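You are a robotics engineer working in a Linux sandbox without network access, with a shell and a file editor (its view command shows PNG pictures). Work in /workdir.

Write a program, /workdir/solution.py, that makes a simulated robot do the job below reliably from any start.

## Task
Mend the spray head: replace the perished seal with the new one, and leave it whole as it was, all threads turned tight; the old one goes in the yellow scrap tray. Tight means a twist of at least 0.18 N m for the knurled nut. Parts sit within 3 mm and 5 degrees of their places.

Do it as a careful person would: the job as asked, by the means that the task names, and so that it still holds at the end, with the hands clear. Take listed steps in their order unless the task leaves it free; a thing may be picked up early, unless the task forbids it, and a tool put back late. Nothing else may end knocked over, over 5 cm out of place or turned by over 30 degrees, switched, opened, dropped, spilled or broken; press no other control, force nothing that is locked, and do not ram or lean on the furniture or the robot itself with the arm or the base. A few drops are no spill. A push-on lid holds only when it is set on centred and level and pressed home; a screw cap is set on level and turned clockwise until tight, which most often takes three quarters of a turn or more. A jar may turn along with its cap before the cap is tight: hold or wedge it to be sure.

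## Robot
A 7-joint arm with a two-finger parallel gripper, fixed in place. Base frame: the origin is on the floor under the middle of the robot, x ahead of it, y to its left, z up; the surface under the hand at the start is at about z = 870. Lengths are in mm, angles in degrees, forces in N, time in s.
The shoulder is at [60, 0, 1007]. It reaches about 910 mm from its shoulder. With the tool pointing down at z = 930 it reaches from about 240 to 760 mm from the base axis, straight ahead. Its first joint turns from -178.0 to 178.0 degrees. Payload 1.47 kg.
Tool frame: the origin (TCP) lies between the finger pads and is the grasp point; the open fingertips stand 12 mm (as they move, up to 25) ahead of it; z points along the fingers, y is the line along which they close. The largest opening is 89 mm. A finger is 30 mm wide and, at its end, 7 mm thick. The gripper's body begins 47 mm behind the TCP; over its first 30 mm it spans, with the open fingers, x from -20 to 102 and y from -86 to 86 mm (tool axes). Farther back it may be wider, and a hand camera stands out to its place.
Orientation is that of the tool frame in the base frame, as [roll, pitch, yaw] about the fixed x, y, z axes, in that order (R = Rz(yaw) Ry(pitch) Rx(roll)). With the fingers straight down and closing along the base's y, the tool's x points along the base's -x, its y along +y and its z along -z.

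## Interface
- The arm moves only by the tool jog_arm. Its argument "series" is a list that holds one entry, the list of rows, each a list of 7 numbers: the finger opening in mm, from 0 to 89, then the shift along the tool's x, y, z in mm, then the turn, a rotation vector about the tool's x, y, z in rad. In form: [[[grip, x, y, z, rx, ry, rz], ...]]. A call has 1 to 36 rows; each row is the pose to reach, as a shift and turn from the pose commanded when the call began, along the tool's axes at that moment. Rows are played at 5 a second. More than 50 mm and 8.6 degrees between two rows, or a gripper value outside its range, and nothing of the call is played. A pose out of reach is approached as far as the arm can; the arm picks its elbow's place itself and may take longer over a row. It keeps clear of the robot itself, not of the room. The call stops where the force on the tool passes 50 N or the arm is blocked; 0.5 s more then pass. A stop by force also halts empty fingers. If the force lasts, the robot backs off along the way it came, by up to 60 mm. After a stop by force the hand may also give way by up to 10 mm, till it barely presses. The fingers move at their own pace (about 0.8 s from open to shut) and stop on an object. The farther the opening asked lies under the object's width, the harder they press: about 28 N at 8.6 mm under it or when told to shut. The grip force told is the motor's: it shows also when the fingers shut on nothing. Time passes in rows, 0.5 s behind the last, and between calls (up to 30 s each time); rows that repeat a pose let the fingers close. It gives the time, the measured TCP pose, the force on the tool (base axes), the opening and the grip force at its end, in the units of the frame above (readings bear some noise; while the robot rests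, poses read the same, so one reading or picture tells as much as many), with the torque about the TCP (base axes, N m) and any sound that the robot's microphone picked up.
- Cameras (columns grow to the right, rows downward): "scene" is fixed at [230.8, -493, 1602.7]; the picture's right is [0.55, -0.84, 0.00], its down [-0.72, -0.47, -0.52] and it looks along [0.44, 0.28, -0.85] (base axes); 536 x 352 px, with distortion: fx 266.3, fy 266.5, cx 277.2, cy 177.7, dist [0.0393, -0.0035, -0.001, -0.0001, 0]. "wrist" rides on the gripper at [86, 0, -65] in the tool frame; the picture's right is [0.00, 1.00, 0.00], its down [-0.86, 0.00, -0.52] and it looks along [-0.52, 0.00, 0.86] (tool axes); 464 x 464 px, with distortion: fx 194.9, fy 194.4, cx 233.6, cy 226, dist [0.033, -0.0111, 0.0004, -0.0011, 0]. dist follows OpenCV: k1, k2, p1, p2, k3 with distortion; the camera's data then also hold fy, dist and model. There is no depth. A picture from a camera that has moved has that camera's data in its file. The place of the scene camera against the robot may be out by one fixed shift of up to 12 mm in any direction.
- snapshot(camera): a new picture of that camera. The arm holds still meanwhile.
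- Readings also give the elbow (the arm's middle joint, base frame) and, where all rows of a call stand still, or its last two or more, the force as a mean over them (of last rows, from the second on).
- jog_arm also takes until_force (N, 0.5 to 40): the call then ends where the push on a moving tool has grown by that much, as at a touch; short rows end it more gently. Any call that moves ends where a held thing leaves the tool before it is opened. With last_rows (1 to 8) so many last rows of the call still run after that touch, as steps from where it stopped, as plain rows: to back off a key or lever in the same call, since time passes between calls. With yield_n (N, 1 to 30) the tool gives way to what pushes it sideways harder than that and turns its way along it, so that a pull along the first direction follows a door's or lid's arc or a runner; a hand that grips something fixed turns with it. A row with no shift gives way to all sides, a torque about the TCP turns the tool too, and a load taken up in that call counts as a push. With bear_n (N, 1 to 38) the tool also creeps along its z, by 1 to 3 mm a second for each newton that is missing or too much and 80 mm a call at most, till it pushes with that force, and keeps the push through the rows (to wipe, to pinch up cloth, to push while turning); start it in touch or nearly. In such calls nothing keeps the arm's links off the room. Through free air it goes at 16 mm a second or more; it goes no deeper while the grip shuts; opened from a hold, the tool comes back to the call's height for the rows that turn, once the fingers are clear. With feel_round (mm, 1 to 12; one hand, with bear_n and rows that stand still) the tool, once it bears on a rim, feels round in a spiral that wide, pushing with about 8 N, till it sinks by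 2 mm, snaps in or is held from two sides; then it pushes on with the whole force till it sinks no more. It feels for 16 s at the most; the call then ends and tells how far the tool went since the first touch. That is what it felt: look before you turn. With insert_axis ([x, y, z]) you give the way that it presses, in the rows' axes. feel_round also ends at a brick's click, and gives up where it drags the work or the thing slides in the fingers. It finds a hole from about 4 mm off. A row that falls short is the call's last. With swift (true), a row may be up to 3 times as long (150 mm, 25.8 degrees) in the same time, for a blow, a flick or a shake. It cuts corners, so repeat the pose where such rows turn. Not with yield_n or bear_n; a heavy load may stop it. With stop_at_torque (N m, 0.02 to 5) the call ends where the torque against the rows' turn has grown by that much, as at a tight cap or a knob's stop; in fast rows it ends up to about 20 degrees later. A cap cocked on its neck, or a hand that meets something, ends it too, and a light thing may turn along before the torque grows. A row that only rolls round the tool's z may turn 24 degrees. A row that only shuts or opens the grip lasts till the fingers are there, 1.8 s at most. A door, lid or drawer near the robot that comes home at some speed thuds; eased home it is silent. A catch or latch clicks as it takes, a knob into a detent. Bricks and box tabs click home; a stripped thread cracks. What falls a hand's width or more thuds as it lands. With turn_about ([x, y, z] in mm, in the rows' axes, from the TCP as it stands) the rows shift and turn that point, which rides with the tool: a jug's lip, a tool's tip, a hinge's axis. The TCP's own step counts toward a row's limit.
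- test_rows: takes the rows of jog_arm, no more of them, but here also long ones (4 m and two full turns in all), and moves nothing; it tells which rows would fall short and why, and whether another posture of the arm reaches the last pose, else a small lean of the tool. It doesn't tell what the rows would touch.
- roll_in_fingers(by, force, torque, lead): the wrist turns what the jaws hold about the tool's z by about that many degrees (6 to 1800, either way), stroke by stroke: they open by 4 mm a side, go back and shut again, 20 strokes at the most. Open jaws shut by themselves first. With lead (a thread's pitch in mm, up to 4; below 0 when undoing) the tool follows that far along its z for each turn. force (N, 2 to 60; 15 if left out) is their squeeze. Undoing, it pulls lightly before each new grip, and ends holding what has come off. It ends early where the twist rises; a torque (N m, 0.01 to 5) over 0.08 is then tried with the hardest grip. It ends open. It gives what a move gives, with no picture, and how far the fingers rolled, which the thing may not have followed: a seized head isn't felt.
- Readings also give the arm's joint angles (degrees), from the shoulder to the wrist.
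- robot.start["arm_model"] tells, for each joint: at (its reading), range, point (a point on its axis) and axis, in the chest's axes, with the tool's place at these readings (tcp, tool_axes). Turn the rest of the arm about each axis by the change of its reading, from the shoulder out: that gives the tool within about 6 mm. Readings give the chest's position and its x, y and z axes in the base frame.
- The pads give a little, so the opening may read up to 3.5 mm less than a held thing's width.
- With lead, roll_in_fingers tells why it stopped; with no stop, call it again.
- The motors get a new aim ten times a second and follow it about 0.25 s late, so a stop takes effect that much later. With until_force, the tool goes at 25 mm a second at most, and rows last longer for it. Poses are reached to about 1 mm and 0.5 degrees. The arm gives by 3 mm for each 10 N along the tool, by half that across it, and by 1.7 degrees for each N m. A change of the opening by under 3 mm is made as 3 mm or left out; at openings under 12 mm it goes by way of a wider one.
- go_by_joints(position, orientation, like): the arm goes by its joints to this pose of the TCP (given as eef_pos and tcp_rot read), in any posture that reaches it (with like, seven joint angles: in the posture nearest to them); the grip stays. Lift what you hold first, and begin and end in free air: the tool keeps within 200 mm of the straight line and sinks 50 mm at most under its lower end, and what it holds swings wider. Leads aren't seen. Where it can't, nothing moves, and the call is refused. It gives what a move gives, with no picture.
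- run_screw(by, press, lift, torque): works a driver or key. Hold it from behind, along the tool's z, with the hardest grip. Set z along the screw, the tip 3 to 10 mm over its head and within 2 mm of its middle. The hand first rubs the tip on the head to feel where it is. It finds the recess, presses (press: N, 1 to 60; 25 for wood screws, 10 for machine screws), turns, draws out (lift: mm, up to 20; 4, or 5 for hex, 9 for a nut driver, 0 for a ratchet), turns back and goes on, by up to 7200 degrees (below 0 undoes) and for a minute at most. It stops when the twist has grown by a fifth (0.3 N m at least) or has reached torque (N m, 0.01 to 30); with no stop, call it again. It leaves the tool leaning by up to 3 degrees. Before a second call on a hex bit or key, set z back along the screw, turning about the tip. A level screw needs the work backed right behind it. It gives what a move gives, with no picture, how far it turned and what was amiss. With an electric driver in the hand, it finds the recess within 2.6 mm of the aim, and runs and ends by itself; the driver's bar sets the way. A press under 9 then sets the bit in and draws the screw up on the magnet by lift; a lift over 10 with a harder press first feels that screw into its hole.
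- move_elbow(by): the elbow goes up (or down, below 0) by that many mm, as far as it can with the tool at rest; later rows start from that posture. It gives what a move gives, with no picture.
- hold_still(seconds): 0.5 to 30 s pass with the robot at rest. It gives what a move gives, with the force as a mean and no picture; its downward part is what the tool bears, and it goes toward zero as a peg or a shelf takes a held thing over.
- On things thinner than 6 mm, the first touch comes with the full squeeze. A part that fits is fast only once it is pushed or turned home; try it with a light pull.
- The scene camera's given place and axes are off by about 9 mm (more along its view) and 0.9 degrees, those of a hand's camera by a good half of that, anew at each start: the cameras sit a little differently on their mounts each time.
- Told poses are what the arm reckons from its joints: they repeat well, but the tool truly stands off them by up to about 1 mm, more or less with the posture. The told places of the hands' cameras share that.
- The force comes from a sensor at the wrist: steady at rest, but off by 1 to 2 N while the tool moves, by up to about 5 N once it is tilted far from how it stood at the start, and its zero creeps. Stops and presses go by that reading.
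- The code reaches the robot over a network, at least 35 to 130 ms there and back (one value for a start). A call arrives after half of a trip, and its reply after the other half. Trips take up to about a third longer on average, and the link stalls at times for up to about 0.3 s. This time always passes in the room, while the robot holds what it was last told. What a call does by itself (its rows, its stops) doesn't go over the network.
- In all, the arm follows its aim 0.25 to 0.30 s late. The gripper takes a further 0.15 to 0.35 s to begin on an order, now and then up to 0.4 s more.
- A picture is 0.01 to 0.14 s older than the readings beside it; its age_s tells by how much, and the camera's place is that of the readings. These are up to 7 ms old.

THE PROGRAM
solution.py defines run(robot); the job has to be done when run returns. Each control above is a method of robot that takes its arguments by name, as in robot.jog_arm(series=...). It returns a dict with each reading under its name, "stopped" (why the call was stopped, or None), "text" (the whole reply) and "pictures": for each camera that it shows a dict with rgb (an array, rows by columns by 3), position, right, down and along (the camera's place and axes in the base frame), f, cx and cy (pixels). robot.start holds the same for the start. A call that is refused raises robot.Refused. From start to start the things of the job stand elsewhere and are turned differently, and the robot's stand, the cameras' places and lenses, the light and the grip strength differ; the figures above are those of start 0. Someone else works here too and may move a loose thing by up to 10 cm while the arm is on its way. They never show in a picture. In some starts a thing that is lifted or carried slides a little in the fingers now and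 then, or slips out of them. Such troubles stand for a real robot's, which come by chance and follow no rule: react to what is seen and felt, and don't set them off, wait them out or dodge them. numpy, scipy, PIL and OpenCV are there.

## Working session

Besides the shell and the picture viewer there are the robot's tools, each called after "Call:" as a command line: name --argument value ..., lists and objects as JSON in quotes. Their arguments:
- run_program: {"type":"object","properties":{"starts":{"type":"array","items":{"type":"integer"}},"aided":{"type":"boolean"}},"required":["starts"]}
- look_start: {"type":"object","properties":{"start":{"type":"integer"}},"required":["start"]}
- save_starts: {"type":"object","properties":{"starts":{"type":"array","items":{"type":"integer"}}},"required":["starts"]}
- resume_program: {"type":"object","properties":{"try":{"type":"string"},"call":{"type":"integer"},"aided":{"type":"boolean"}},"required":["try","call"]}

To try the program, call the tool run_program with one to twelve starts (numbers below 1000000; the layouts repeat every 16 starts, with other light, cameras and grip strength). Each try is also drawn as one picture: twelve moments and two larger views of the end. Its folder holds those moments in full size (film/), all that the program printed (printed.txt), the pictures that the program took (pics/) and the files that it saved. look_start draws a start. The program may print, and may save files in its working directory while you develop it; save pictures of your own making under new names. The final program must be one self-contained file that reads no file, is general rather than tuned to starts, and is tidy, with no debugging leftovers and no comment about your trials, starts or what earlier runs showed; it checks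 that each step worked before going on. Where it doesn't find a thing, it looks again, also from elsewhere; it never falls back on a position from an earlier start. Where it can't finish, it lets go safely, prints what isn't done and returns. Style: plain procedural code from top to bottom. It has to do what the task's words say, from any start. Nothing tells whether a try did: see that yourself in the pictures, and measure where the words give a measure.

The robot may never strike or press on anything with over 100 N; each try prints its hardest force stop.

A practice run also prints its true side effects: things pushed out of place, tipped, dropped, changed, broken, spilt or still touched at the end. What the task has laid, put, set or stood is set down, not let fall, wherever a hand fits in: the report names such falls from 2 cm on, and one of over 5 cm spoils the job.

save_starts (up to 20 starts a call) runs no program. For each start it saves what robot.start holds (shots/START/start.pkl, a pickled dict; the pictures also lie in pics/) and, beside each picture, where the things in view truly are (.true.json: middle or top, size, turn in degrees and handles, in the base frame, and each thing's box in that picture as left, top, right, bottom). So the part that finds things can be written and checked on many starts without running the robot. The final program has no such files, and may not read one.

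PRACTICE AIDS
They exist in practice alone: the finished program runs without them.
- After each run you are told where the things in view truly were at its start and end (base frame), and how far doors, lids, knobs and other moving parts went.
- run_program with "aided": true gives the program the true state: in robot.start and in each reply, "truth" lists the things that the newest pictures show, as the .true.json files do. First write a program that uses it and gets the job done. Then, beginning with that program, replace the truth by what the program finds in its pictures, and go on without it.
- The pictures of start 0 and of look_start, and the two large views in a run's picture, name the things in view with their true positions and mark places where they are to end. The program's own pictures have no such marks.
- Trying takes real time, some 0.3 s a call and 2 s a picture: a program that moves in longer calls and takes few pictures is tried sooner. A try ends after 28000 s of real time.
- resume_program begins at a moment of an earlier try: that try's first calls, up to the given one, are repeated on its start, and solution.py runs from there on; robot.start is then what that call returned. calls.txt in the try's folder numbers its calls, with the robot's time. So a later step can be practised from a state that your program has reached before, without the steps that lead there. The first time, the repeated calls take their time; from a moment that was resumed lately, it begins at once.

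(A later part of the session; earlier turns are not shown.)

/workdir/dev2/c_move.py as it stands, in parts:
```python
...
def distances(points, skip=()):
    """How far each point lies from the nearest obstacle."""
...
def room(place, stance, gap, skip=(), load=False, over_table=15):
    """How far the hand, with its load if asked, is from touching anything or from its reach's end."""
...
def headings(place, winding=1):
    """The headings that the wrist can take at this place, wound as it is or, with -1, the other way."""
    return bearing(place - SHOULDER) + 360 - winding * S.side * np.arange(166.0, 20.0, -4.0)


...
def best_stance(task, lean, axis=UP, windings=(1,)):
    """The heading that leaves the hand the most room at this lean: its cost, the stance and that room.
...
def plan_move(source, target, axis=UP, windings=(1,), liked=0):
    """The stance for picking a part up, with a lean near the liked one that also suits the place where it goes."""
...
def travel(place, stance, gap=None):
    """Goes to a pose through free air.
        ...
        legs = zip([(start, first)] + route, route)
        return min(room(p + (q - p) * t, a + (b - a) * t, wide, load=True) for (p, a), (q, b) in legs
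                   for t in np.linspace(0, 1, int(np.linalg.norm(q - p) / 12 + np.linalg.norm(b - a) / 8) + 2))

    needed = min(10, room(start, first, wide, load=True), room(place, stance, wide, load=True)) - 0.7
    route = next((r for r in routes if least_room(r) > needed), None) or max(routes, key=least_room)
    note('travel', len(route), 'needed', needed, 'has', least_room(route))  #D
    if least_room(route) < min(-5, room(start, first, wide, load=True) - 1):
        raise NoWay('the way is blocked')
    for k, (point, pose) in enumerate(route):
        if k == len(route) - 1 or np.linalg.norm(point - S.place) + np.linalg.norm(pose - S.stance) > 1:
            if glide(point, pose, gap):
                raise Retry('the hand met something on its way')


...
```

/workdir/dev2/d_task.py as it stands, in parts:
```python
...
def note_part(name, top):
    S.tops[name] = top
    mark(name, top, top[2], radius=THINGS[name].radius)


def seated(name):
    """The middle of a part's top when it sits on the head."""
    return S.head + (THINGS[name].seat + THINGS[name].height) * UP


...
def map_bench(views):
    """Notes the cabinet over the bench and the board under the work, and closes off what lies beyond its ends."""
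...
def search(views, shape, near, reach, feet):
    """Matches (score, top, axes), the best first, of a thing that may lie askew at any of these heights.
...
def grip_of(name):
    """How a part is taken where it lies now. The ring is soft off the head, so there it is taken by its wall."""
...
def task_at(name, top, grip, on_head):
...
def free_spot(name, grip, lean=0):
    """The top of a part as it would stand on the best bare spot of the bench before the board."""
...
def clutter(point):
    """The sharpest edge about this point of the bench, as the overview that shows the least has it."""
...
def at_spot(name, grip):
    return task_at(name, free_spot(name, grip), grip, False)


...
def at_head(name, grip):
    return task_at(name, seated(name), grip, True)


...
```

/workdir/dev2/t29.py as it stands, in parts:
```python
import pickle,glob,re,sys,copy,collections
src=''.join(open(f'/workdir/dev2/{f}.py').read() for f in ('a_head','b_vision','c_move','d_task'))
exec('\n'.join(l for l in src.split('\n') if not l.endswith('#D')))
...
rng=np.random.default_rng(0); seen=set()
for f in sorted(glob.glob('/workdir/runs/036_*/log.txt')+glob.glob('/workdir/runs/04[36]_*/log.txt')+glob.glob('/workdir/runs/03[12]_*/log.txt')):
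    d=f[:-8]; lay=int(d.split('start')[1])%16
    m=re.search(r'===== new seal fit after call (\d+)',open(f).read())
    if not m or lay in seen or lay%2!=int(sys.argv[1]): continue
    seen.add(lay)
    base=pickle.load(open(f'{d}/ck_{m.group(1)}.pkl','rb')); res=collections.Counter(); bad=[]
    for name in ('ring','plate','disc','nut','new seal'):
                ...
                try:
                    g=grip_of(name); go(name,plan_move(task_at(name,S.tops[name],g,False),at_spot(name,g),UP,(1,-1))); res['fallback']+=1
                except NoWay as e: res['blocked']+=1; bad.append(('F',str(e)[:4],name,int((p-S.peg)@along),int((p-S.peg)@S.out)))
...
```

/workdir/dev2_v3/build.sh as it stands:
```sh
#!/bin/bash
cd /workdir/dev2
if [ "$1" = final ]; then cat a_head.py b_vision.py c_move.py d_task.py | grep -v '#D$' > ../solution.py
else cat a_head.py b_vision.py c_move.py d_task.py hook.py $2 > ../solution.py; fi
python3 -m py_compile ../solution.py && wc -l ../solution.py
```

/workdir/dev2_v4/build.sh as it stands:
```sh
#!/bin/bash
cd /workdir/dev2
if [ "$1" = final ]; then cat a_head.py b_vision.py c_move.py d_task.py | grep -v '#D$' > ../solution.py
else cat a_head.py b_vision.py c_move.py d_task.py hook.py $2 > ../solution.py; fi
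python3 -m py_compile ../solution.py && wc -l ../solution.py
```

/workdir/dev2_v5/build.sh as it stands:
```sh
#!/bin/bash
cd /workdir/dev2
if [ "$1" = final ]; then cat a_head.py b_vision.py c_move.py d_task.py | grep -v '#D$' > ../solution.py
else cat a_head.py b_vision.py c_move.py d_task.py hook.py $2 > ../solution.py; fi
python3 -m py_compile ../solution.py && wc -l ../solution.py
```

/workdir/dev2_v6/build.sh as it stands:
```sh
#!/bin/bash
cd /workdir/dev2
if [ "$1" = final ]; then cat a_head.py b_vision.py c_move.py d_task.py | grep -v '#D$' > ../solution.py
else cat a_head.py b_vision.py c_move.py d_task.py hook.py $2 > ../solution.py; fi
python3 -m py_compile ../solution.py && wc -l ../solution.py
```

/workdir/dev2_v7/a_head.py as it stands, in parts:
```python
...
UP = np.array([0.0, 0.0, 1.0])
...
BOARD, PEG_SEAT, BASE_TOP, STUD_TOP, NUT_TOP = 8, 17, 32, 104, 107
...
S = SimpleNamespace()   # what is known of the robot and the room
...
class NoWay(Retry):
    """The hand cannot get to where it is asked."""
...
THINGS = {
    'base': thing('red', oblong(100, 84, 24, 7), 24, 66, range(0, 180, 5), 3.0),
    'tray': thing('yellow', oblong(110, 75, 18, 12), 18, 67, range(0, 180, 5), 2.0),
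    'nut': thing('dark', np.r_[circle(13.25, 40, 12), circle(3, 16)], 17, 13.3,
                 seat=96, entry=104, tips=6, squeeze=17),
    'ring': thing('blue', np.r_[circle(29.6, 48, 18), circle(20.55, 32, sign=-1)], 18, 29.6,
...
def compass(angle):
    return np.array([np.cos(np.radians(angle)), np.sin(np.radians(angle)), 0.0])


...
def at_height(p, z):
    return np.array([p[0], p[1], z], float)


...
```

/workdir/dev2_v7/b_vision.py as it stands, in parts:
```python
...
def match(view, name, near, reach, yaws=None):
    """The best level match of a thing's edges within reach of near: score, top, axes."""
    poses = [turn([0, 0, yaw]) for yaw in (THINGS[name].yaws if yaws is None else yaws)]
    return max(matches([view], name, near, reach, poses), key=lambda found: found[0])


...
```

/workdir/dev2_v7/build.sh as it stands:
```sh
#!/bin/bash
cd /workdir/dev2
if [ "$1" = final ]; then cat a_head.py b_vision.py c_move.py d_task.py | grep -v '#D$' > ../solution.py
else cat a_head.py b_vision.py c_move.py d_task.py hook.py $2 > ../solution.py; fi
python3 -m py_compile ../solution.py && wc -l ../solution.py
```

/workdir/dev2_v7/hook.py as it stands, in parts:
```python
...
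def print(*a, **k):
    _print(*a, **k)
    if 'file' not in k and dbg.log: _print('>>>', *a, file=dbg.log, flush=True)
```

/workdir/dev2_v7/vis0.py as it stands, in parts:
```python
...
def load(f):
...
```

```bash
cd /workdir/dev2; nproc; cat > t30.py <<'EOF'
import pickle,glob,re,sys,copy,collections
src=''.join(open(f'/workdir/dev2/{f}.py').read() for f in ('a_head','b_vision','c_move','d_task'))
src=src.replace("        raise NoWay('the way is blocked')","        why(start, first, route, wide); raise NoWay('the way is blocked')")
exec('\n'.join(l for l in src.split('\n') if not l.endswith('#D')))
def why(start, first, route, wide):
    out=[]
    for i,((p, a), (q, b)) in enumerate(zip([(start, first)] + route, route)):
        for t in np.linspace(0,1,12):
            out.append((room(p+(q-p)*t,a+(b-a)*t,wide,load=True),i,t,p+(q-p)*t,a+(b-a)*t))
    r,i,t,p,s=min(out,key=lambda o:o[0])
    names=[n for n in S.solids if room(p,s,wide,(n,),load=True)>r+0.01]
    print('   why',round(r,1),'leg',i,'of',len(route),round(t,2),names,'z',round(p[2]-S.table),'st',np.round(s),'end',round(room(*route[-1],wide,load=True),1),np.round(route[-1][1]),'start',round(room(start,first,wide,load=True),1))
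def glide(*a,**k): return False
def set_gap(g): S.gap=g
def stance_now(): return np.array(S.stance,float)
def go(name,st):
    g=grip_of(name); p=task_at(name,S.tops[name],g,False)[0](st)[1]
    S.place=S.head+160*UP+40*S.out; S.stance=np.array([min(headings(S.place),key=astray),8.]); S.gap=70
    travel(p,st,g.open)
    S.place,S.stance,S.gap=p,np.array(st,float),g.squeeze
    t=free_spot(name,g,st[1]) if name in S.fallen else seated(name)
    task=task_at(name,t,g,name not in S.fallen); s2=best_stance(task,st[1])[1]
    S.solids.pop(name)
    try: travel(task[0](s2)[1],s2)
    except NoWay: raise NoWay('back')
seen=set()
for f in sorted(glob.glob('/workdir/runs/036_*/log.txt')+glob.glob('/workdir/runs/04[36]_*/log.txt')+glob.glob('/workdir/runs/03[12]_*/log.txt')):
    d=f[:-8]; lay=int(d.split('start')[1])%16
    m=re.search(r'===== new seal fit after call (\d+)',open(f).read())
    if not m or lay in seen or lay%int(sys.argv[2])!=int(sys.argv[1]): continue
    seen.add(lay); rng=np.random.default_rng(lay)
    base=pickle.load(open(f'{d}/ck_{m.group(1)}.pkl','rb')); res=collections.Counter(); bad=[]
    for name in ('ring','plate','disc','nut','new seal'):
        for k in range(14):
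            vars(S).clear(); vars(S).update(copy.deepcopy(base)); S.overviews=[]; S.clutter={}; map_bench([])
            along=np.cross(UP,S.out); along*=np.sign((S.head-S.peg)@along)
            p=S.tops[name]+rng.uniform(50,100)*compass(rng.uniform(0,360)); r=THINGS[name].radius
            if distances(at_height(p,S.table+10)[None],(name,'board','beyond'))[0]<r+8 or (p-S.peg)@along>325-r: continue
            b=distances(at_height(p,S.table+1)[None],[q for q in S.solids if q!='board'])[0]
            note_part(name,at_height(p,S.table+THINGS[name].height+BOARD*(b<0)))
            where=(name,int((p-S.peg)@along),int((p-S.peg)@S.out))
            try:
                g=grip_of(name); go(name,plan_move(task_at(name,S.tops[name],g,False),at_head(name,g))); res['direct']+=1
            except NoWay as e: res['blocked']+=1; print('  D',str(e)[:4],where)
            except GiveUp:
                S.fallen[name]=SimpleNamespace(axis=UP,upturned=False,on_table=True,on_rim=False)
                try:
                    g=grip_of(name); go(name,plan_move(task_at(name,S.tops[name],g,False),at_spot(name,g),UP,(1,-1))); res['fallback']+=1
                except NoWay as e: res['blocked']+=1; print('  F',str(e)[:4],where)
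                except GiveUp as e:
                    res['fail']+=1; bad.append(where)
    print(lay,dict(res),bad,flush=True)
EOF
export OMP_NUM_THREADS=1 OPENBLAS_NUM_THREADS=1
(timeout 560 python3 t30.py 0 2 > /tmp/t30_0.txt 2>&1 &) ; timeout 560 python3 t30.py 1 2 > /tmp/t30_1.txt 2>&1; sleep 5; cat /tmp/t30_0.txt /tmp/t30_1.txt
```

```text
2
2 {'direct': 33, 'fail': 2} [('new seal', 31, -78), ('new seal', 29, -88)]
14 {'direct': 31, 'fallback': 5} []
8 {'direct': 40, 'fallback': 4, 'fail': 2} [('new seal', -35, -98), ('new seal', -2, -97)]
10 {'direct': 51, 'fallback': 1, 'fail': 1} [('new seal', 45, -94)]
12 {'direct': 34, 'fail': 2, 'fallback': 1} [('disc', 290, 104), ('disc', 287, 117)]
4 {'direct': 39, 'fallback': 2, 'fail': 2} [('disc', 293, 221), ('new seal', 64, -78)]
6 {'direct': 38, 'fail': 3, 'fallback': 1} [('new seal', 28, -44), ('new seal', -3, -71), ('new seal', 9, -82)]
1 {'direct': 43, 'fallback': 2, 'fail': 2} [('new seal', -41, -42), ('new seal', 20, -71)]
5 {'direct': 47, 'fail': 1} [('new seal', 0, -84)]
9 {'direct': 33, 'fallback': 2, 'fail': 1} [('new seal', 67, -43)]
11 {'direct': 27, 'fallback': 7, 'fail': 2} [('new seal', 44, -55), ('new seal', 43, -67)]
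13 {'fallback': 5, 'direct': 42} []
15 {'direct': 41, 'fallback': 1, 'fail': 3} [('new seal', 15, -73), ('new seal', 56, -41), ('new seal', 40, -80)]
7 {'direct': 34, 'fallback': 3} []
3 {'direct': 35, 'fallback': 1, 'fail': 1} [('new seal', -15, -91)]
```

```bash
cd /workdir/dev2; ./build.sh dev x_edge.py
```

```text
1657 ../solution.py
```

Call:
run_program --starts '[212,217,215,224]' --aided true

```text
start 212: the program ran to its end; ended at 569 s after 325 calls; force stops 0; side effects: none; picture: runs/050_start212/film.png
truly, at the start (base frame, mm): spray head middle [644.0, -148.0, 926.0], turned -121.0 degrees; new seal middle [567.0, -267.0, 891.0], turned -135.0 degrees; spray plate middle [644.0, -148.0, 950.0], turned -121.0 degrees; guard ring middle [644.0, -148.0, 955.0], turned -121.0 degrees; knurled nut middle [644.0, -148.0, 968.0], turned -121.0 degrees; yellow scrap tray top [488.0, -297.0, 882.0], turned -135.0 degrees; repair board middle [605.0, -180.0, 882.0], turned -135.0 degrees; scrap tray middle [488.0, -297.0, 887.0], turned -135.0 degrees; steel parts dish middle [318.0, -318.0, 891.0], turned -135.0 degrees
truly, at the end (base frame, mm): spray head middle [643.0, -149.0, 926.0], turned -122.0 degrees; spray plate middle [643.0, -149.0, 950.0], turned -131.0 degrees; guard ring middle [643.0, -148.0, 955.0], turned -136.0 degrees; knurled nut middle [643.0, -149.0, 968.0], turned -69.0 degrees; perished seal middle [485.0, -299.0, 886.0], turned 167.0 degrees; yellow scrap tray top [487.0, -297.0, 882.0], turned -135.0 degrees; repair board middle [604.0, -181.0, 882.0], turned -135.0 degrees; scrap tray middle [487.0, -297.0, 887.0], turned -135.0 degrees; laundry plug fuse drawer middle [820.0, -269.0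, 1030.0], slid to -0.0 (shut 0.0, open 135.0); urn lid knob drawer middle [820.0, -269.0, 1115.0], slid to 0.0 (shut 0.0, open 135.0); laundry control knob drawer middle [693.0, -396.0, 1030.0], slid to 0.0 (shut 0.0, open 135.0); peeler control knob drawer middle [820.0, -269.0, 1200.0], slid to 0.0 (shut 0.0, open 135.0); urn control knob drawer middle [693.0, -396.0, 1115.0], slid to -0.0 (shut 0.0, open 135.0); peeler hose tail drawer middle [693.0, -396.0, 1200.0], slid to 0.0 (shut 0.0, open 135.0); laundry sealing ring drawer middle [948.0, -141.0, 1030.0], slid to 0.0 (shut 0.0, open 135.0); steel parts dish middle [318.0, -318.0, 891.0], turned -135.0 degrees
truly, parts that move: peeler table foot drawer slides from 0 (shut) to 135 (open) mm: 0 at the start, 0 to 0 on the way, 0 at the end; urn plug fuse drawer slides from 0 (shut) to 135 (open) mm: 0 at the start, 0 to 0 on the way, 0 at the end; peeler hose tail drawer slides from 0 (shut) to 135 (open) mm: 0 at the start, 0 to 0 on the way, 0 at the end; urn control knob drawer slides from 0 (shut) to 135 (open) mm: -0 at the start, -0 to -0 on the way, -0 at the end; laundry plug fuse drawer slides from 0 (shut) to 135 (open) mm: -0 at the start, -0 to -0 on the way, -0 at the end; urn lid knob drawer slides from 0 (shut) to 135 (open) mm: 0 at the start, 0 to 0 on the way, 0 at the end; laundry control knob drawer slides from 0 (shut) to 135 (open) mm: 0 at the start, 0 to 0 on the way, 0 at the end; peeler control knob drawer slides from 0 (shut) to 135 (open) mm: 0 at the start, 0 to 0 on the way, 0 at the end
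['ring', 'plate']
rig: the way is blocked
rig: the way is blocked
The spray head is mended.
t 569.4 real 1488 cpu 14

start 217: the program ran to its end; ended at 560 s after 320 calls; force stops 0; side effects: none; picture: runs/050_start217/film.png
truly, at the start (base frame, mm): spray head middle [617.0, -90.0, 926.0], turned -131.0 degrees; new seal middle [567.0, -197.0, 891.0], turned -135.0 degrees; spray plate middle [617.0, -90.0, 950.0], turned -131.0 degrees; guard ring middle [617.0, -90.0, 955.0], turned -131.0 degrees; knurled nut middle [617.0, -90.0, 968.0], turned -131.0 degrees; yellow scrap tray top [496.0, -154.0, 882.0], turned 148.0 degrees; steel parts dish middle [318.0, -247.0, 891.0], turned -135.0 degrees; peeler table foot drawer middle [566.0, -453.0, 1200.0], slid to 0.0 (shut 0.0, open 135.0); urn plug fuse drawer middle [566.0, -453.0, 1115.0], slid to 0.0 (shut 0.0, open 135.0); sink table foot drawer middle [566.0, -453.0, 1285.0], slid to 0.0 (shut 0.0, open 135.0); peeler tap washer drawer middle [438.0, -580.0, 1200.0], slid to 0.0 (shut 0.0, open 135.0); urn tap aerator drawer middle [438.0, -580.0, 1115.0], slid to 0.0 (shut 0.0, open 135.0); laundry table foot drawer middle [566.0, -453.0, 1030.0], slid to 0.0 (shut 0.0, open 135.0); scrap tray middle [496.0, -154.0, 887.0], turned 148.0 degrees; sink control knob drawer middle [438.0, -580.0, 1285.0], slid to -0.0 (shut 0.0, open 135.0); lamp starter middle [425.0, -580.0, 1028.0], turned 100.0 degrees
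truly, at the end (base frame, mm): spray head middle [615.0, -89.0, 926.0], turned -132.0 degrees; spray plate middle [616.0, -89.0, 950.0], turned -138.0 degrees; guard ring middle [616.0, -90.0, 955.0], turned -141.0 degrees; knurled nut middle [615.0, -89.0, 968.0], turned -84.0 degrees; perished seal middle [497.0, -154.0, 886.0], turned -130.0 degrees; yellow scrap tray top [496.0, -154.0, 882.0], turned 148.0 degrees; repair board middle [604.0, -109.0, 882.0], turned -135.0 degrees; scrap tray middle [496.0, -154.0, 887.0], turned 148.0 degrees; laundry plug fuse drawer middle [820.0, -198.0, 1030.0], slid to -0.0 (shut 0.0, open 135.0); urn lid knob drawer middle [820.0, -198.0, 1115.0], slid to 0.0 (shut 0.0, open 135.0); laundry control knob drawer middle [693.0, -325.0, 1030.0], slid to 0.0 (shut 0.0, open 135.0); urn control knob drawer middle [693.0, -325.0, 1115.0], slid to -0.0 (shut 0.0, open 135.0); peeler control knob drawer middle [820.0, -198.0, 1200.0], slid to 0.0 (shut 0.0, open 135.0); steel parts dish middle [318.0, -247.0, 891.0], turned -135.0 degrees; peeler hose tail drawer middle [693.0, -325.0, 1200.0], slid to 0.0 (shut 0.0, open 135.0); sink sealing ring drawer middle [820.0, -198.0, 1285.0], slid to -0.0 (shut 0.0, open 135.0)
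truly, parts that move: peeler table foot drawer slides from 0 (shut) to 135 (open) mm: 0 at the start, 0 to 0 on the way, 0 at the end; urn plug fuse drawer slides from 0 (shut) to 135 (open) mm: 0 at the start, 0 to 0 on the way, 0 at the end; sink table foot drawer slides from 0 (shut) to 135 (open) mm: 0 at the start, 0 to 0 on the way, 0 at the end; peeler tap washer drawer slides from 0 (shut) to 135 (open) mm: 0 at the start, 0 to 0 on the way, 0 at the end; urn tap aerator drawer slides from 0 (shut) to 135 (open) mm: 0 at the start, 0 to 0 on the way, 0 at the end; laundry table foot drawer slides from 0 (shut) to 135 (open) mm: 0 at the start, 0 to 0 on the way, 0 at the end; sink control knob drawer slides from 0 (shut) to 135 (open) mm: -0 at the start, -0 to -0 on the way, -0 at the end; peeler hose tail drawer slides from 0 (shut) to 135 (open) mm: 0 at the start, 0 to 0 on the way, 0 at the end
['ring', 'nut']
rig: the way is blocked
rig: the way is blocked
The spray head is mended.
t 560.0 real 1468 cpu 15

start 215: the program ran to its end; ended at 573 s after 317 calls; force stops 0; side effects: none; picture: runs/050_start215/film.png
truly, at the start (base frame, mm): spray head middle [675.0, -250.0, 926.0], turned -125.0 degrees; new seal middle [602.0, -373.0, 891.0], turned -135.0 degrees; spray plate middle [675.0, -250.0, 950.0], turned -125.0 degrees; guard ring middle [675.0, -250.0, 955.0], turned -125.0 degrees; knurled nut middle [675.0, -250.0, 968.0], turned -125.0 degrees; yellow scrap tray top [521.0, -305.0, 882.0], turned -112.0 degrees; scrap tray middle [521.0, -305.0, 887.0], turned -112.0 degrees; steel parts dish middle [354.0, -424.0, 891.0], turned -135.0 degrees; repair board middle [640.0, -286.0, 882.0], turned -135.0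 degrees; peeler hose tail drawer middle [728.0, -502.0, 1200.0], slid to 0.0 (shut 0.0, open 135.0); peeler table foot drawer middle [601.0, -629.0, 1200.0], slid to 0.0 (shut 0.0, open 135.0); urn control knob drawer middle [728.0, -502.0, 1115.0], slid to -0.0 (shut 0.0, open 135.0); urn plug fuse drawer middle [601.0, -629.0, 1115.0], slid to 0.0 (shut 0.0, open 135.0); sink hose tail drawer middle [728.0, -502.0, 1285.0], slid to 0.0 (shut 0.0, open 135.0); sink table foot drawer middle [601.0, -629.0, 1285.0], slid to 0.0 (shut 0.0, open 135.0); table foot middle [623.0, -595.0, 1029.0], turned 114.0 degrees
truly, at the end (base frame, mm): spray head middle [675.0, -251.0, 926.0], turned -125.0 degrees; spray plate middle [675.0, -251.0, 950.0], turned -157.0 degrees; guard ring middle [676.0, -251.0, 955.0], turned -163.0 degrees; knurled nut middle [675.0, -251.0, 968.0], turned -70.0 degrees; perished seal middle [522.0, -306.0, 886.0], turned -171.0 degrees; yellow scrap tray top [521.0, -305.0, 882.0], turned -112.0 degrees; repair board middle [640.0, -287.0, 882.0], turned -135.0 degrees; scrap tray middle [521.0, -305.0, 887.0], turned -112.0 degrees; laundry plug fuse drawer middle [856.0, -375.0, 1030.0], slid to -0.0 (shut 0.0, open 135.0); urn lid knob drawer middle [856.0, -375.0, 1115.0], slid to 0.0 (shut 0.0, open 135.0); peeler control knob drawer middle [856.0, -375.0, 1200.0], slid to 0.0 (shut 0.0, open 135.0); laundry control knob drawer middle [728.0, -502.0, 1030.0], slid to 0.0 (shut 0.0, open 135.0); urn control knob drawer middle [728.0, -502.0, 1115.0], slid to -0.0 (shut 0.0, open 135.0); peeler hose tail drawer middle [728.0, -502.0, 1200.0], slid to 0.0 (shut 0.0, open 135.0); laundry sealing ring drawer middle [983.0, -248.0, 1030.0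], slid to 0.0 (shut 0.0, open 135.0); steel parts dish middle [354.0, -424.0, 891.0], turned -135.0 degrees
truly, parts that move: peeler hose tail drawer slides from 0 (shut) to 135 (open) mm: 0 at the start, 0 to 0 on the way, 0 at the end; peeler table foot drawer slides from 0 (shut) to 135 (open) mm: 0 at the start, 0 to 0 on the way, 0 at the end; urn control knob drawer slides from 0 (shut) to 135 (open) mm: -0 at the start, -0 to -0 on the way, -0 at the end; urn plug fuse drawer slides from 0 (shut) to 135 (open) mm: 0 at the start, 0 to 0 on the way, 0 at the end; sink hose tail drawer slides from 0 (shut) to 135 (open) mm: 0 at the start, 0 to 0 on the way, 0 at the end; sink table foot drawer slides from 0 (shut) to 135 (open) mm: 0 at the start, 0 to 0 on the way, 0 at the end; laundry plug fuse drawer slides from 0 (shut) to 135 (open) mm: -0 at the start, -0 to -0 on the way, -0 at the end; urn lid knob drawer slides from 0 (shut) to 135 (open) mm: 0 at the start, 0 to 0 on the way, 0 at the end
['ring', 'nut']
rig: the way is blocked
rig: the way is blocked
The spray head is mended.
t 573.4 real 1494 cpu 15

start 224: the program ran to its end; ended at 573 s after 267 calls; force stops 0; side effects: none; picture: runs/050_start224/film.png
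truly, at the start (base frame, mm): spray head middle [678.0, -150.0, 926.0], turned -137.0 degrees; new seal middle [610.0, -247.0, 891.0], turned -137.0 degrees; spray plate middle [678.0, -150.0, 950.0], turned -137.0 degrees; guard ring middle [678.0, -150.0, 955.0], turned -137.0 degrees; knurled nut middle [678.0, -150.0, 968.0], turned -137.0 degrees; yellow scrap tray top [528.0, -180.0, 882.0], turned 89.0 degrees; peeler hose tail drawer middle [693.0, -325.0, 1200.0], slid to 0.0 (shut 0.0, open 135.0); urn control knob drawer middle [693.0, -325.0, 1115.0], slid to -0.0 (shut 0.0, open 135.0); scrap tray middle [528.0, -180.0, 887.0], turned 89.0 degrees; sink hose tail drawer middle [693.0, -325.0, 1285.0], slid to 0.0 (shut 0.0, open 135.0); peeler table foot drawer middle [566.0, -453.0, 1200.0], slid to 0.0 (shut 0.0, open 135.0); urn plug fuse drawer middle [566.0, -453.0, 1115.0], slid to 0.0 (shut 0.0, open 135.0); laundry control knob drawer middle [693.0, -325.0, 1030.0], slid to 0.0 (shut 0.0, open 135.0); table foot middle [588.0, -418.0, 1029.0], turned 114.0 degrees; sink table foot drawer middle [566.0, -453.0, 1285.0], slid to 0.0 (shut 0.0, open 135.0); steel parts dish middle [318.0, -247.0, 891.0], turned -135.0 degrees
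truly, at the end (base frame, mm): spray head middle [678.0, -150.0, 926.0], turned -137.0 degrees; new seal middle [678.0, -150.0, 944.0], turned -130.0 degrees; swirl disc middle [511.0, 23.0, 874.0], turned -140.0 degrees; spray plate middle [495.0, -77.0, 880.0], turned -136.0 degrees; guard ring middle [636.0, 18.0, 879.0], turned -155.0 degrees; knurled nut middle [567.0, -35.0, 878.0], turned -84.0 degrees; perished seal middle [529.0, -181.0, 886.0], turned -173.0 degrees; yellow scrap tray top [528.0, -180.0, 882.0], turned 89.0 degrees; repair board middle [651.0, -161.0, 882.0], turned -137.0 degrees; scrap tray middle [528.0, -180.0, 887.0], turned 89.0 degrees; laundry plug fuse drawer middle [820.0, -198.0, 1030.0], slid to -0.0 (shut 0.0, open 135.0); urn lid knob drawer middle [820.0, -198.0, 1115.0], slid to 0.0 (shut 0.0, open 135.0); laundry control knob drawer middle [693.0, -325.0, 1030.0], slid to 0.0 (shut 0.0, open 135.0); urn control knob drawer middle [693.0, -325.0, 1115.0], slid to -0.0 (shut 0.0, open 135.0); peeler control knob drawer middle [820.0, -198.0, 1200.0], slid to 0.0 (shut 0.0, open 135.0); peeler hose tail drawer middle [693.0, -325.0, 1200.0], slid to 0.0 (shut 0.0, open 135.0)
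truly, parts that move: peeler hose tail drawer slides from 0 (shut) to 135 (open) mm: 0 at the start, 0 to 0 on the way, 0 at the end; urn control knob drawer slides from 0 (shut) to 135 (open) mm: -0 at the start, -0 to -0 on the way, -0 at the end; sink hose tail drawer slides from 0 (shut) to 135 (open) mm: 0 at the start, 0 to 0 on the way, 0 at the end; peeler table foot drawer slides from 0 (shut) to 135 (open) mm: 0 at the start, 0 to 0 on the way, 0 at the end; urn plug fuse drawer slides from 0 (shut) to 135 (open) mm: 0 at the start, 0 to 0 on the way, 0 at the end; laundry control knob drawer slides from 0 (shut) to 135 (open) mm: 0 at the start, 0 to 0 on the way, 0 at the end; sink table foot drawer slides from 0 (shut) to 135 (open) mm: 0 at the start, 0 to 0 on the way, 0 at the end; laundry table foot drawer slides from 0 (shut) to 135 (open) mm: 0 at the start, 0 to 0 on the way, 0 at the end
['ring', 'nut']
the ring slipped out of the fingers; trying again
the new seal does not go on; trying again
Stopped: there is no free spot for the new seal. Not done: fit the new seal, fit the disc, fit the plate, fit the ring, fit the nut, tighten the nut.
t 573.0 real 1620 cpu 18
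```

```bash
cd /workdir/runs/050_start224; awk '/===== new seal fit/,0' log.txt | cut -c1-230; echo; cd ../050_start212; awk '/===== rig ring/,/===== ring fit/' log.txt | cut -c1-200
```

```text
===== new seal fit after call 246
stance [490.0, 33.0] room 6.56
travel 1 needed 7.8 has 8.5
  #247 540.8 6 g45  [606.2, -239.8, 936.7] e [0.8 0.9 0.3] [ 0.1  0.1 -0.3] F [0.3, 1.0, -1.2] T -0.08 g 44.5 0.2 J [-22, 11, 0, 119, -38, 25, -121]  
#248 pic 24
part new seal 0.81 0.87 [-0.67 -0.31  0.  ]
  #249 542.8 6 g45 u4 [604.9, -241.2, 915.9] e [ 0.2 -0.2 -0.5] [-0.   0.1 -0.2] F [0.5, 1.2, -0.9] T -0.08 g 44.5 0.0 J [-21, 13, -1, 120, -41, 22, -117]  
  #250 544.0 1 g31  [605.0, -241.2, 916.2] e [ 0.3 -0.2 -0.2] [-0.   0.1 -0.2] F [0.7, 1.1, -0.4] T -0.09 g 34.0 8.3 J [-21, 13, -1, 120, -41, 22, -117]  
  #251 545.6 5 g31 u5 [605.0, -241.0, 936.3] e [ 0.2  0.  -0.1] [-0.   0.1 -0.2] F [0.3, 1.0, -1.5] T -0.08 g 34.0 7.8 J [-22, 11, 0, 120, -38, 25, -121]  
travel 2 needed 5.3 has 6.0
  #252 546.8 3 g31  [631.6, -201.0, 1009.4] e [-0.4  0.9  0.2] [ 0.1 -0.1  0.1] F [0.5, 1.2, -1.3] T -0.09 g 34.0 8.2 J [-21, 7, 5, 113, -28, 33, -132]  
  #253 547.8 2 g31  [671.6, -144.5, 1008.5] e [-0.3 -0.1 -0.7] [ 0.3 -0.1  0.1] F [0.4, 1.1, -1.0] T -0.07 g 34.0 7.8 J [-15, 12, 7, 106, -33, 39, -124]  
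#254 pic 25
      TRUE new seal (677.0, -150.0, 984.0, -131.0, 3)
head 0.68 0.74 [ 0.61  0.66 32.  ] 0.2
held new seal 0.59 0.64 [-1.89  0.63  1.23] free 0.64 [-1.89  0.63  1.23] [-31.29  -0.17]
  #255 550.2 8 g31 u4 [670.2, -142.0, 979.2] e [-0.2  0.6 -0.5] [ 0.1 -0.  -0. ] F [0.4, 1.3, -0.9] T -0.09 g 34.0 8.2 J [-15, 13, 6, 108, -35, 35, -121]  
  #256 551.0 1 g31 u4 [670.3, -142.0, 979.5] e [-0.3  1.  -0.2] [ 0.1 -0.1 -0. ] F [0.4, 1.2, -0.9] T -0.08 g 34.0 8.6 J [-15, 13, 6, 108, -35, 35, -121]  
  #257 551.8 1 g31 u4 [671.1, -142.7, 979.6] e [ 0.5  0.7 -0.1] [ 0.1 -0.  -0. ] F [0.3, 1.4, -0.9] T -0.08 g 34.0 8.4 J [-15, 14, 6, 108, -35, 35, -121]  
  #258 554.4 10 g31 u3 [670.2, -142.2, 973.3] e [0.  1.1 0.1] [-0.1 -0.2 -0.1] F [2.8, 1.8, 0.5] T -0.06 g 34.0 8.4 J [-15, 14, 6, 109, -36, 34, -120]  
dab new seal [0. 0. 0.] [-0.14  0.37 -3.85] [0.23 0.7  0.  ]
  #259 556.0 12 g31 u3 [670.7, -141.9, 972.1] e [0.5 1.2 0.2] [ 0.1 -0.1 -0. ] F [1.5, 1.3, 0.6] T -0.08 g 34.0 8.0 J [-15, 14, 6, 109, -36, 34, -120] stopped in row 5: the force on the tool changed by as much as was aske 
fitted off new seal 2.93
  #260 557.7 10 g31 u3 [670.9, -142.0, 971.9] e [0.7 1.1 0.2] [ 0.1 -0.1 -0. ] F [1.4, 1.1, -0.1] T -0.1 g 34.0 8.1 J [-15, 14, 6, 109, -36, 34, -120] stopped in row 6: the force on the tool changed by as much as was aske 
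fitted off new seal 2.73
  #261 559.4 10 g31 u3 [671.1, -142.1, 971.8] e [0.9 1.  0.3] [ 0.1 -0.1 -0. ] F [1.2, 1.1, -0.1] T -0.1 g 34.0 7.6 J [-15, 14, 6, 109, -36, 34, -120] stopped in row 6: the force on the tool changed by as much as was aske 
fitted off new seal 2.63
  #262 560.8 10 g31 u3 [671.0, -142.1, 971.8] e [0.8 1.  0.3] [ 0.1 -0.1 -0. ] F [1.2, 0.9, 0.1] T -0.1 g 34.0 8.3 J [-15, 14, 6, 109, -36, 34, -120] stopped in row 4: the force on the tool changed by as much as was aske 
fitted off new seal 2.63
  #263 562.2 4 g31  [670.3, -142.2, 1009.5] e [0.1 0.9 0.3] [ 0.1 -0.  -0. ] F [-0.1, 1.1, -0.9] T -0.05 g 34.0 8.1 J [-15, 12, 7, 106, -32, 39, -124]  
>>> the new seal does not go on; trying again
>>> Stopped: there is no free spot for the new seal. Not done: fit the new seal, fit the disc, fit the plate, fit the ring, fit the nut, tighten the nut.
  #264 567.6 22 g31 u3 [671.1, -142.5, 971.6] e [0.9 0.3 0. ] [ 0.1 -0.1 -0. ] F [0.8, 1.0, -0.1] T -0.07 g 34.0 8.2 J [-15, 14, 6, 109, -36, 34, -120] stopped in row 22: the force on the tool changed by as much as was ask 
  #265 568.6 1 g42  [671.0, -142.6, 971.4] e [ 0.5  0.1 -0.2] [ 0.1 -0.1 -0. ] F [0.2, 1.4, -0.7] T -0.08 g 42.5 0.1 J [-15, 14, 6, 109, -36, 34, -120]  
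  #266 571.4 11 g42 u8 [670.5, -141.8, 1021.9] e [-0.   0.9 -0. ] [ 0.1 -0.1 -0. ] F [0.0, 1.2, -1.0] T -0.07 g 42.5 0.1 J [-15, 11, 7, 105, -31, 40, -125]  
  #267 573.0 4 g42  [593.7, -63.9, 1060.4] e [0.1 0.2 0.5] [-0.  -0.2 -0. ] F [-0.1, 1.2, -0.8] T -0.06 g 42.5 0.1 J [-11, -6, 11, 118, -30, 47, -120]  
>>> t 573.0 real 1620 cpu 18

===== rig ring after call 208
stance [494.0, 18.0] room 6.46
travel 2 needed 9.3 has 18.03
  #209 357.7 3 g72  [579.9, -125.7, 1009.9] e [0.  0.3 0.2] [ 0.2  0.3 -0.2] F [0.3, 0.1, -0.6] T -0.02 g 71.5 0.0 J [-16, 6, 5, 105, -6, 62, -145]  
  #210 359.1 4 g72  [484.0, -91.6, 932.5] e [-0.2  0.4 -0.3] [-0.   0.2  0. ] F [0.3, 0.0, -1.3] T -0.03 g 71.5 0.0 J [-15, -13, 7, 142, -15, 38, -132]  
  #211 361.4 8 g72 u4 [484.0, -92.0, 901.1] e [-0.2 -0.   0.3] [0.  0.2 0. ] F [0.6, 0.3, -0.8] T -0.04 g 71.5 0.0 J [-16, -10, 7, 144, -18, 33, -129]  
  #212 362.9 1 g44  [484.3, -92.1, 902.7] e [ 0.2 -0.1  1.8] [0. 0. 0.] F [-0.4, -0.1, 1.9] T -0.04 g 45.2 3.3 J [-16, -10, 7, 144, -18, 33, -129]  
  #213 365.2 8 g44 u5 [484.3, -92.2, 933.2] e [ 0.2 -0.2  0.5] [0.  0.2 0. ] F [0.4, 0.2, -1.3] T -0.04 g 44.8 3.3 J [-15, -13, 6, 142, -15, 38, -132]  
travel 1 needed -10.65 has -9.95
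>>> rig: the way is blocked
===== ring fit after call 213
```

View /workdir/runs/050_start224/film.png

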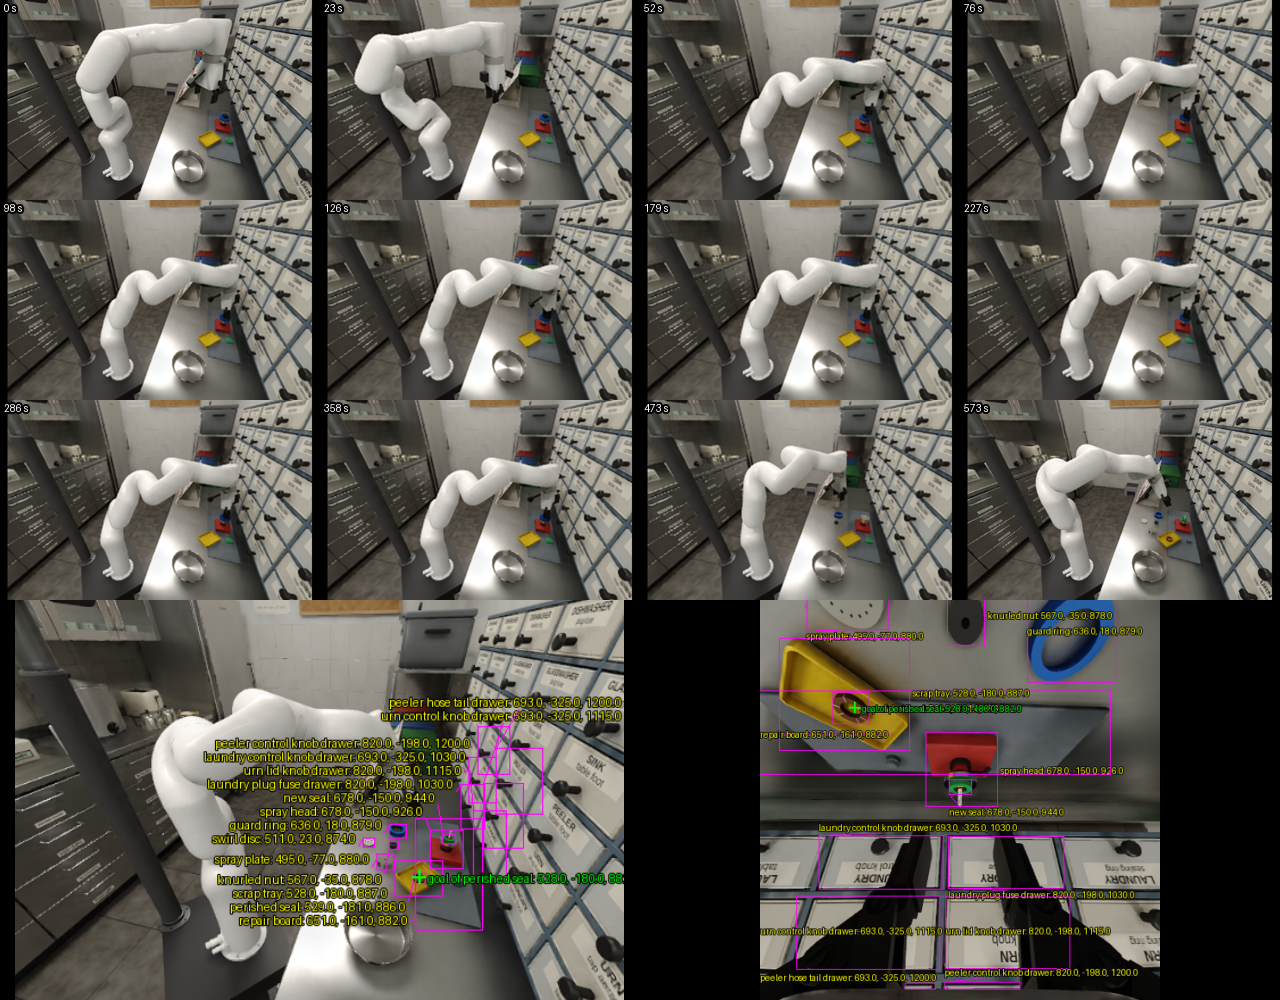

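```bash
cd /workdir; diff <(cat dev2_v6/d_task.py) <(cat dev2_v7/d_task.py) | grep -n -i -E 'off <|2\.2|foot - part' ; python3 - <<'EOF'
import glob,re,collections,numpy as np
D=collections.defaultdict(list)
for f in sorted(glob.glob('/workdir/runs/0[3-5]*/log.txt')):
    L=open(f).read().split('\n'); last=None; seq=[]
    for l in L:
        m=re.match(r'fitted off (.*) (-?[\d.]+)$',l)
        if m:
            if last!=m[1] and seq: D[last].append((seq,f)); seq=[]
            last=m[1]; seq.append(float(m[2]))
            if seq[-1]<2 or len(seq)==4: D[last].append((seq,f)); seq=[]
    if seq: D[last].append((seq,f))
for k,v in D.items():
    a=np.array([s[-1] for s,_ in v]); print(k,len(a),np.percentile(a,[0,5,50,95,100]).round(2))
    for s,f in v:
        if s[-1]>1.3 or len(s)>1: print('    ',s,f.split('/')[3], int(f.split('start')[1].split('/')[0])%16)
EOF
```

```text
49:<         if off < 1.5:
51:>         if off < 2:
new seal 64 [-0.6  -0.38  0.1   0.67  2.63]
     [2.39, 0.19] 043_start2031 15
     [3.31, 2.59, 2.59, 2.59] 043_start2038 6
     [1.6] 043_start2039 7
     [2.9, -0.3] 050_start215 7
     [2.93, 2.73, 2.63, 2.63] 050_start224 0
disc 60 [-0.95 -0.6   0.19  0.97  1.06]
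     [16.11, -0.29] 030_start307 3
     [16.8, 7.3, -0.1] 048_start982410 10
plate 65 [-1.2   0.07  0.7   1.79  6.8 ]
     [6.8, 6.8, 6.7, 6.8] 030_start302 14
     [1.32] 032_start220 12
     [1.31] 036_start406 6
     [1.8] 046_start209 1
     [1.79] 046_start209 1
     [1.79] 046_start209 1
     [1.79] 046_start209 1
ring 61 [-0.74 -0.52  0.14  0.63  1.2 ]
nut 60 [-0.7  -0.51 -0.26  0.1   0.6 ]
```

```bash
cd /workdir/runs/050_start224; awk '/===== ring park/,/===== plate park/' log.txt | cut -c1-200; ls pics | tail -5; cd ..; for d in 0[34]*; do n=${d#*start}; if [ $((n%16)) = 0 ] && [ -f $d/log.txt ]; then echo $d; awk '/===== new seal fit/,/===== disc fit/' $d/log.txt | grep -E '^(stance|held|fitted|dab|part|>>>)' | cut -c1-150; fi; done
```

```text
===== ring park after call 190
stance [496.0, 9.0] room 8.73
travel 1 needed 8.03 has 8.73
  #191 458.4 6 g70  [680.2, -152.4, 1008.8] e [ 0.6 -0.8 -0.5] [0.  0.1 0.1] F [0.8, 0.6, -0.2] T 0.0 g 69.7 0.1 J [-20, 27, 11, 76, -10, 70, -144]  
#192 pic 13
head 0.62 0.72 [ 0.18 -0.1  32.  ] 0.0
  #193 461.0 9 g70 u4 [680.0, -152.2, 975.3] e [ 0.2 -0.5  0. ] [ 0.  -0.   0.1] F [0.7, 0.7, -0.3] T -0.01 g 69.7 0.0 J [-20, 28, 11, 81, -11, 65, -143]  
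  #194 462.2 1 g56  [680.0, -152.2, 975.4] e [ 0.2 -0.3  0.1] [ 0. -0.  0.] F [0.8, 0.8, -0.1] T -0.02 g 58.8 8.6 J [-20, 28, 11, 81, -11, 65, -143]  
  #195 464.4 8 g56 u5 [679.9, -151.6, 1009.1] e [ 0.   0.4 -0. ] [ 0.  -0.   0.1] F [1.0, 0.6, -0.7] T -0.01 g 58.8 9.0 J [-20, 27, 11, 76, -11, 70, -144]  
travel 2 needed 5.03 has 5.73
  #196 465.5 2 g56  [658.7, -85.2, 1009.2] e [-0.2 -0.1  0.1] [ 0.1 -0.1  0. ] F [1.0, 0.7, -0.5] T -0.02 g 58.8 7.9 J [-17, 20, 13, 87, -11, 67, -137]  
  #197 466.9 4 g56  [625.6, 19.2, 931.8] e [-0.5 -0.1  0.4] [-0.  -0.1 -0. ] F [0.7, 0.7, -0.7] T 0.01 g 55.8 0.1 J [-10, 16, 16, 105, -14, 55, -124]  
>>> the ring slipped out of the fingers; trying again
travel 1 needed 9.3 has 24.46
  #198 468.5 5 g70  [597.1, 48.2, 1031.5] e [-0.8  0.4 -0.4] [-0.2  0.3 -0.3] F [0.5, 0.8, -0.1] T 0.0 g 69.7 0.1 J [-14, 6, 21, 102, -4, 65, -163]  
#199 pic 14
      TRUE guard ring (636.0, 18.0, 879.0, -155.0, 0)
likely [(0.17, array([ 658., -131.,  964.])), (0.76, array([636.,  17., 888.])), (0.14, array([623., -26., 896.])), (0.55, array([638.,  18., 888.])), (0.2, array([608.,  20., 906.])), (0.66, array([6
travel 1 needed 9.3 has 13.0
  #200 473.2 2 g70  [636.0, 45.8, 1031.5] e [-0.2  0.  -0.4] [-0.1 -0.  -0.2] F [0.6, 1.1, 0.0] T 0.0 g 69.7 0.1 J [-13, 14, 20, 92, -8, 68, -161]  
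#201 pic 15
travel 1 needed 9.3 has 13.07
  #202 474.6 2 g70  [589.3, 0.1, 1032.3] e [-0.5 -0.2  0.4] [-0.  -0.2 -0.4] F [0.7, 0.9, -0.2] T 0.0 g 69.7 0.1 J [-17, 4, 18, 104, -4, 64, -164]  
#203 pic 16
inspect ring 0.41 [634.89  18.46 888.96] 1.57
inspect upturned ring -0.04 [636.08  18.43 891.13] 6.66
inspect ring on its rim 0.13 [633.78  -5.57 896.6 ] 54.93
===== plate park after call 203
291_wrist.png
293_wrist.json
293_wrist.png
299_wrist.json
299_wrist.png
030_start304
stance [494.0, 30.0] room 6.81
part new seal 0.82 0.85 [ 0.59 -1.56  0.  ]
held new seal 0.68 0.73 [ 0.17  0.34 -0.1 ] free 0.93 [-0.62  0.13  0.64] [-27.04   0.2 ]
dab new seal [0. 0. 0.] [ 0.52  0.24 -3.3 ] [-0.14 -0.18  0.  ]
fitted off new seal -0.2
part new seal 0.74 0.84 [0.18 0.3  0.  ]
039_start32
048_start747200
stance [490.0, 33.0] room 7.11
part new seal 0.83 0.8 [ 0.59 -0.31  0.  ]
held new seal 0.67 0.71 [ 0.    0.87 -0.01] free 0.71 [ 0.    0.87 -0.01] [-31.21  -0.17]
dab new seal [0. 0. 0.] [ 0.36  0.04 -4.01] [-0.1   0.03  0.  ]
fitted off new seal 0.49
part new seal 0.73 0.69 [0.19 0.01 0.  ]
```

```bash
cd /workdir/dev2; cp -r /workdir/dev2 /workdir/dev2_v8; cat > t31.py <<'EOF'
import pickle,glob,re,sys,copy,collections
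src=''.join(open(f'/workdir/dev2/{f}.py').read() for f in ('a_head','b_vision','c_move','d_task'))
exec('\n'.join(l for l in src.split('\n') if not l.endswith('#D')))
def in_reach(p): return True
seen=collections.Counter()
for f in sorted(glob.glob('/workdir/runs/0[345]*/log.txt'),reverse=True):
    d=f[:-8]; lay=int(d.split('start')[1])%16
    m=re.search(r'===== new seal fit after call (\d+)',open(f).read())
    if not m or seen[lay]>=2: continue
    seen[lay]+=1
    try: base=pickle.load(open(f'{d}/ck_{m.group(1)}.pkl','rb')); ov=pickle.load(open(f'{d}/ck_views.pkl','rb'))
    except Exception as e: continue
    vars(S).clear(); vars(S).update(copy.deepcopy(base)); S.overviews=ov; map_bench([]); S.solids.pop('new seal',None)
    res=[]
    for name in ('new seal','disc','plate','ring','nut'):
        keep=S.solids.pop(name,None)
        for lean in (0,18,33):
            try:
                t=free_spot(name,grip_of(name),lean); res.append('%.0f'%(100*clutter(t)))
            except GiveUp: res.append('--')
        if keep: S.solids[name]=keep
        res.append('|')
    print(lay,d.split('/')[-1],*res,flush=True)
EOF
time python3 t31.py
```

```text
0 050_start224 2 2 -- | 1 1 -- | 1 1 -- | 2 2 -- | 2 2 -- |
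9 050_start217 5 5 -- | 2 2 -- | 3 3 -- | 1 1 -- | 2 2 -- |
7 050_start215 2 2 -- | 1 1 -- | 1 1 -- | 2 2 -- | 2 2 -- |
4 050_start212 2 2 -- | 1 1 -- | 1 1 -- | 1 1 -- | 2 2 -- |
11 049_start219 5 5 -- | 1 1 -- | 2 2 -- | 1 1 -- | 1 1 -- |
9 049_start217 23 23 -- | 2 2 -- | 2 2 -- | 1 1 -- | 2 2 -- |
7 049_start215 2 2 -- | 1 1 -- | 1 1 -- | 2 2 -- | 2 2 -- |
4 049_start212 2 2 -- | 1 1 -- | 1 1 -- | 1 1 -- | 2 2 -- |
10 048_start982410 21 21 -- | 1 1 -- | 2 2 -- | 2 2 -- | 1 1 -- |
0 048_start747200 2 2 -- | 2 2 -- | 1 1 -- | 1 1 -- | 2 2 -- |
11 048_start219 5 5 -- | 1 1 -- | 1 1 -- | 1 1 -- | 1 1 -- |
14 046_start222 5 5 -- | 3 3 -- | 5 5 -- | 1 1 -- | 4 4 -- |
12 046_start220 5 5 -- | 1 1 -- | 1 1 -- | 1 1 -- | 1 1 -- |
5 046_start213 26 26 -- | 1 1 -- | 1 1 -- | 1 1 -- | 1 1 -- |
3 046_start211 2 2 -- | 1 1 -- | 1 1 -- | 1 1 -- | 1 1 -- |
2 046_start210 1 1 -- | 2 2 -- | 1 1 -- | 1 1 -- | 1 1 -- |
1 046_start209 5 5 -- | 1 1 -- | 1 1 -- | 1 1 -- | 1 1 -- |
5 043_start2085 26 26 -- | 1 1 -- | 1 1 -- | 1 1 -- | 1 1 -- |
3 043_start2067 2 2 -- | 1 1 -- | 1 1 -- | 1 1 -- | 1 1 -- |
6 043_start2038 1 1 -- | 1 1 -- | 1 1 -- | 1 1 -- | 1 1 -- |
15 043_start2031 5 5 -- | 1 1 -- | 1 1 -- | 1 1 -- | 1 1 -- |
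14 043_start2030 2 2 -- | 1 1 -- | 1 1 -- | 2 2 -- | 7 7 -- |
15 036_start415 7 7 -- | 2 2 -- | 2 2 -- | 3 3 -- | 2 2 -- |
13 036_start413 1 1 -- | 2 2 -- | 1 1 -- | 1 1 -- | 1 1 -- |
12 036_start412 2 2 -- | 1 1 -- | 1 1 -- | 1 1 -- | 1 1 -- |
10 036_start410 5 5 -- | 2 2 -- | 2 2 -- | 2 2 -- | 2 2 -- |
6 036_start406 4 4 -- | 3 3 -- | 1 1 -- | 1 1 -- | 2 2 -- |
2 036_start402 5 5 -- | 1 1 -- | 1 1 -- | 1 1 -- | 1 1 -- |
1 036_start401 5 5 -- | 1 1 -- | 1 1 -- | 1 1 -- | 1 1 -- |
8 032_start104 5 5 -- | 1 1 -- | 5 5 -- | 3 3 -- | 5 5 -- |
real	0m52.636s
user	0m52.304s
sys	0m0.252s
```

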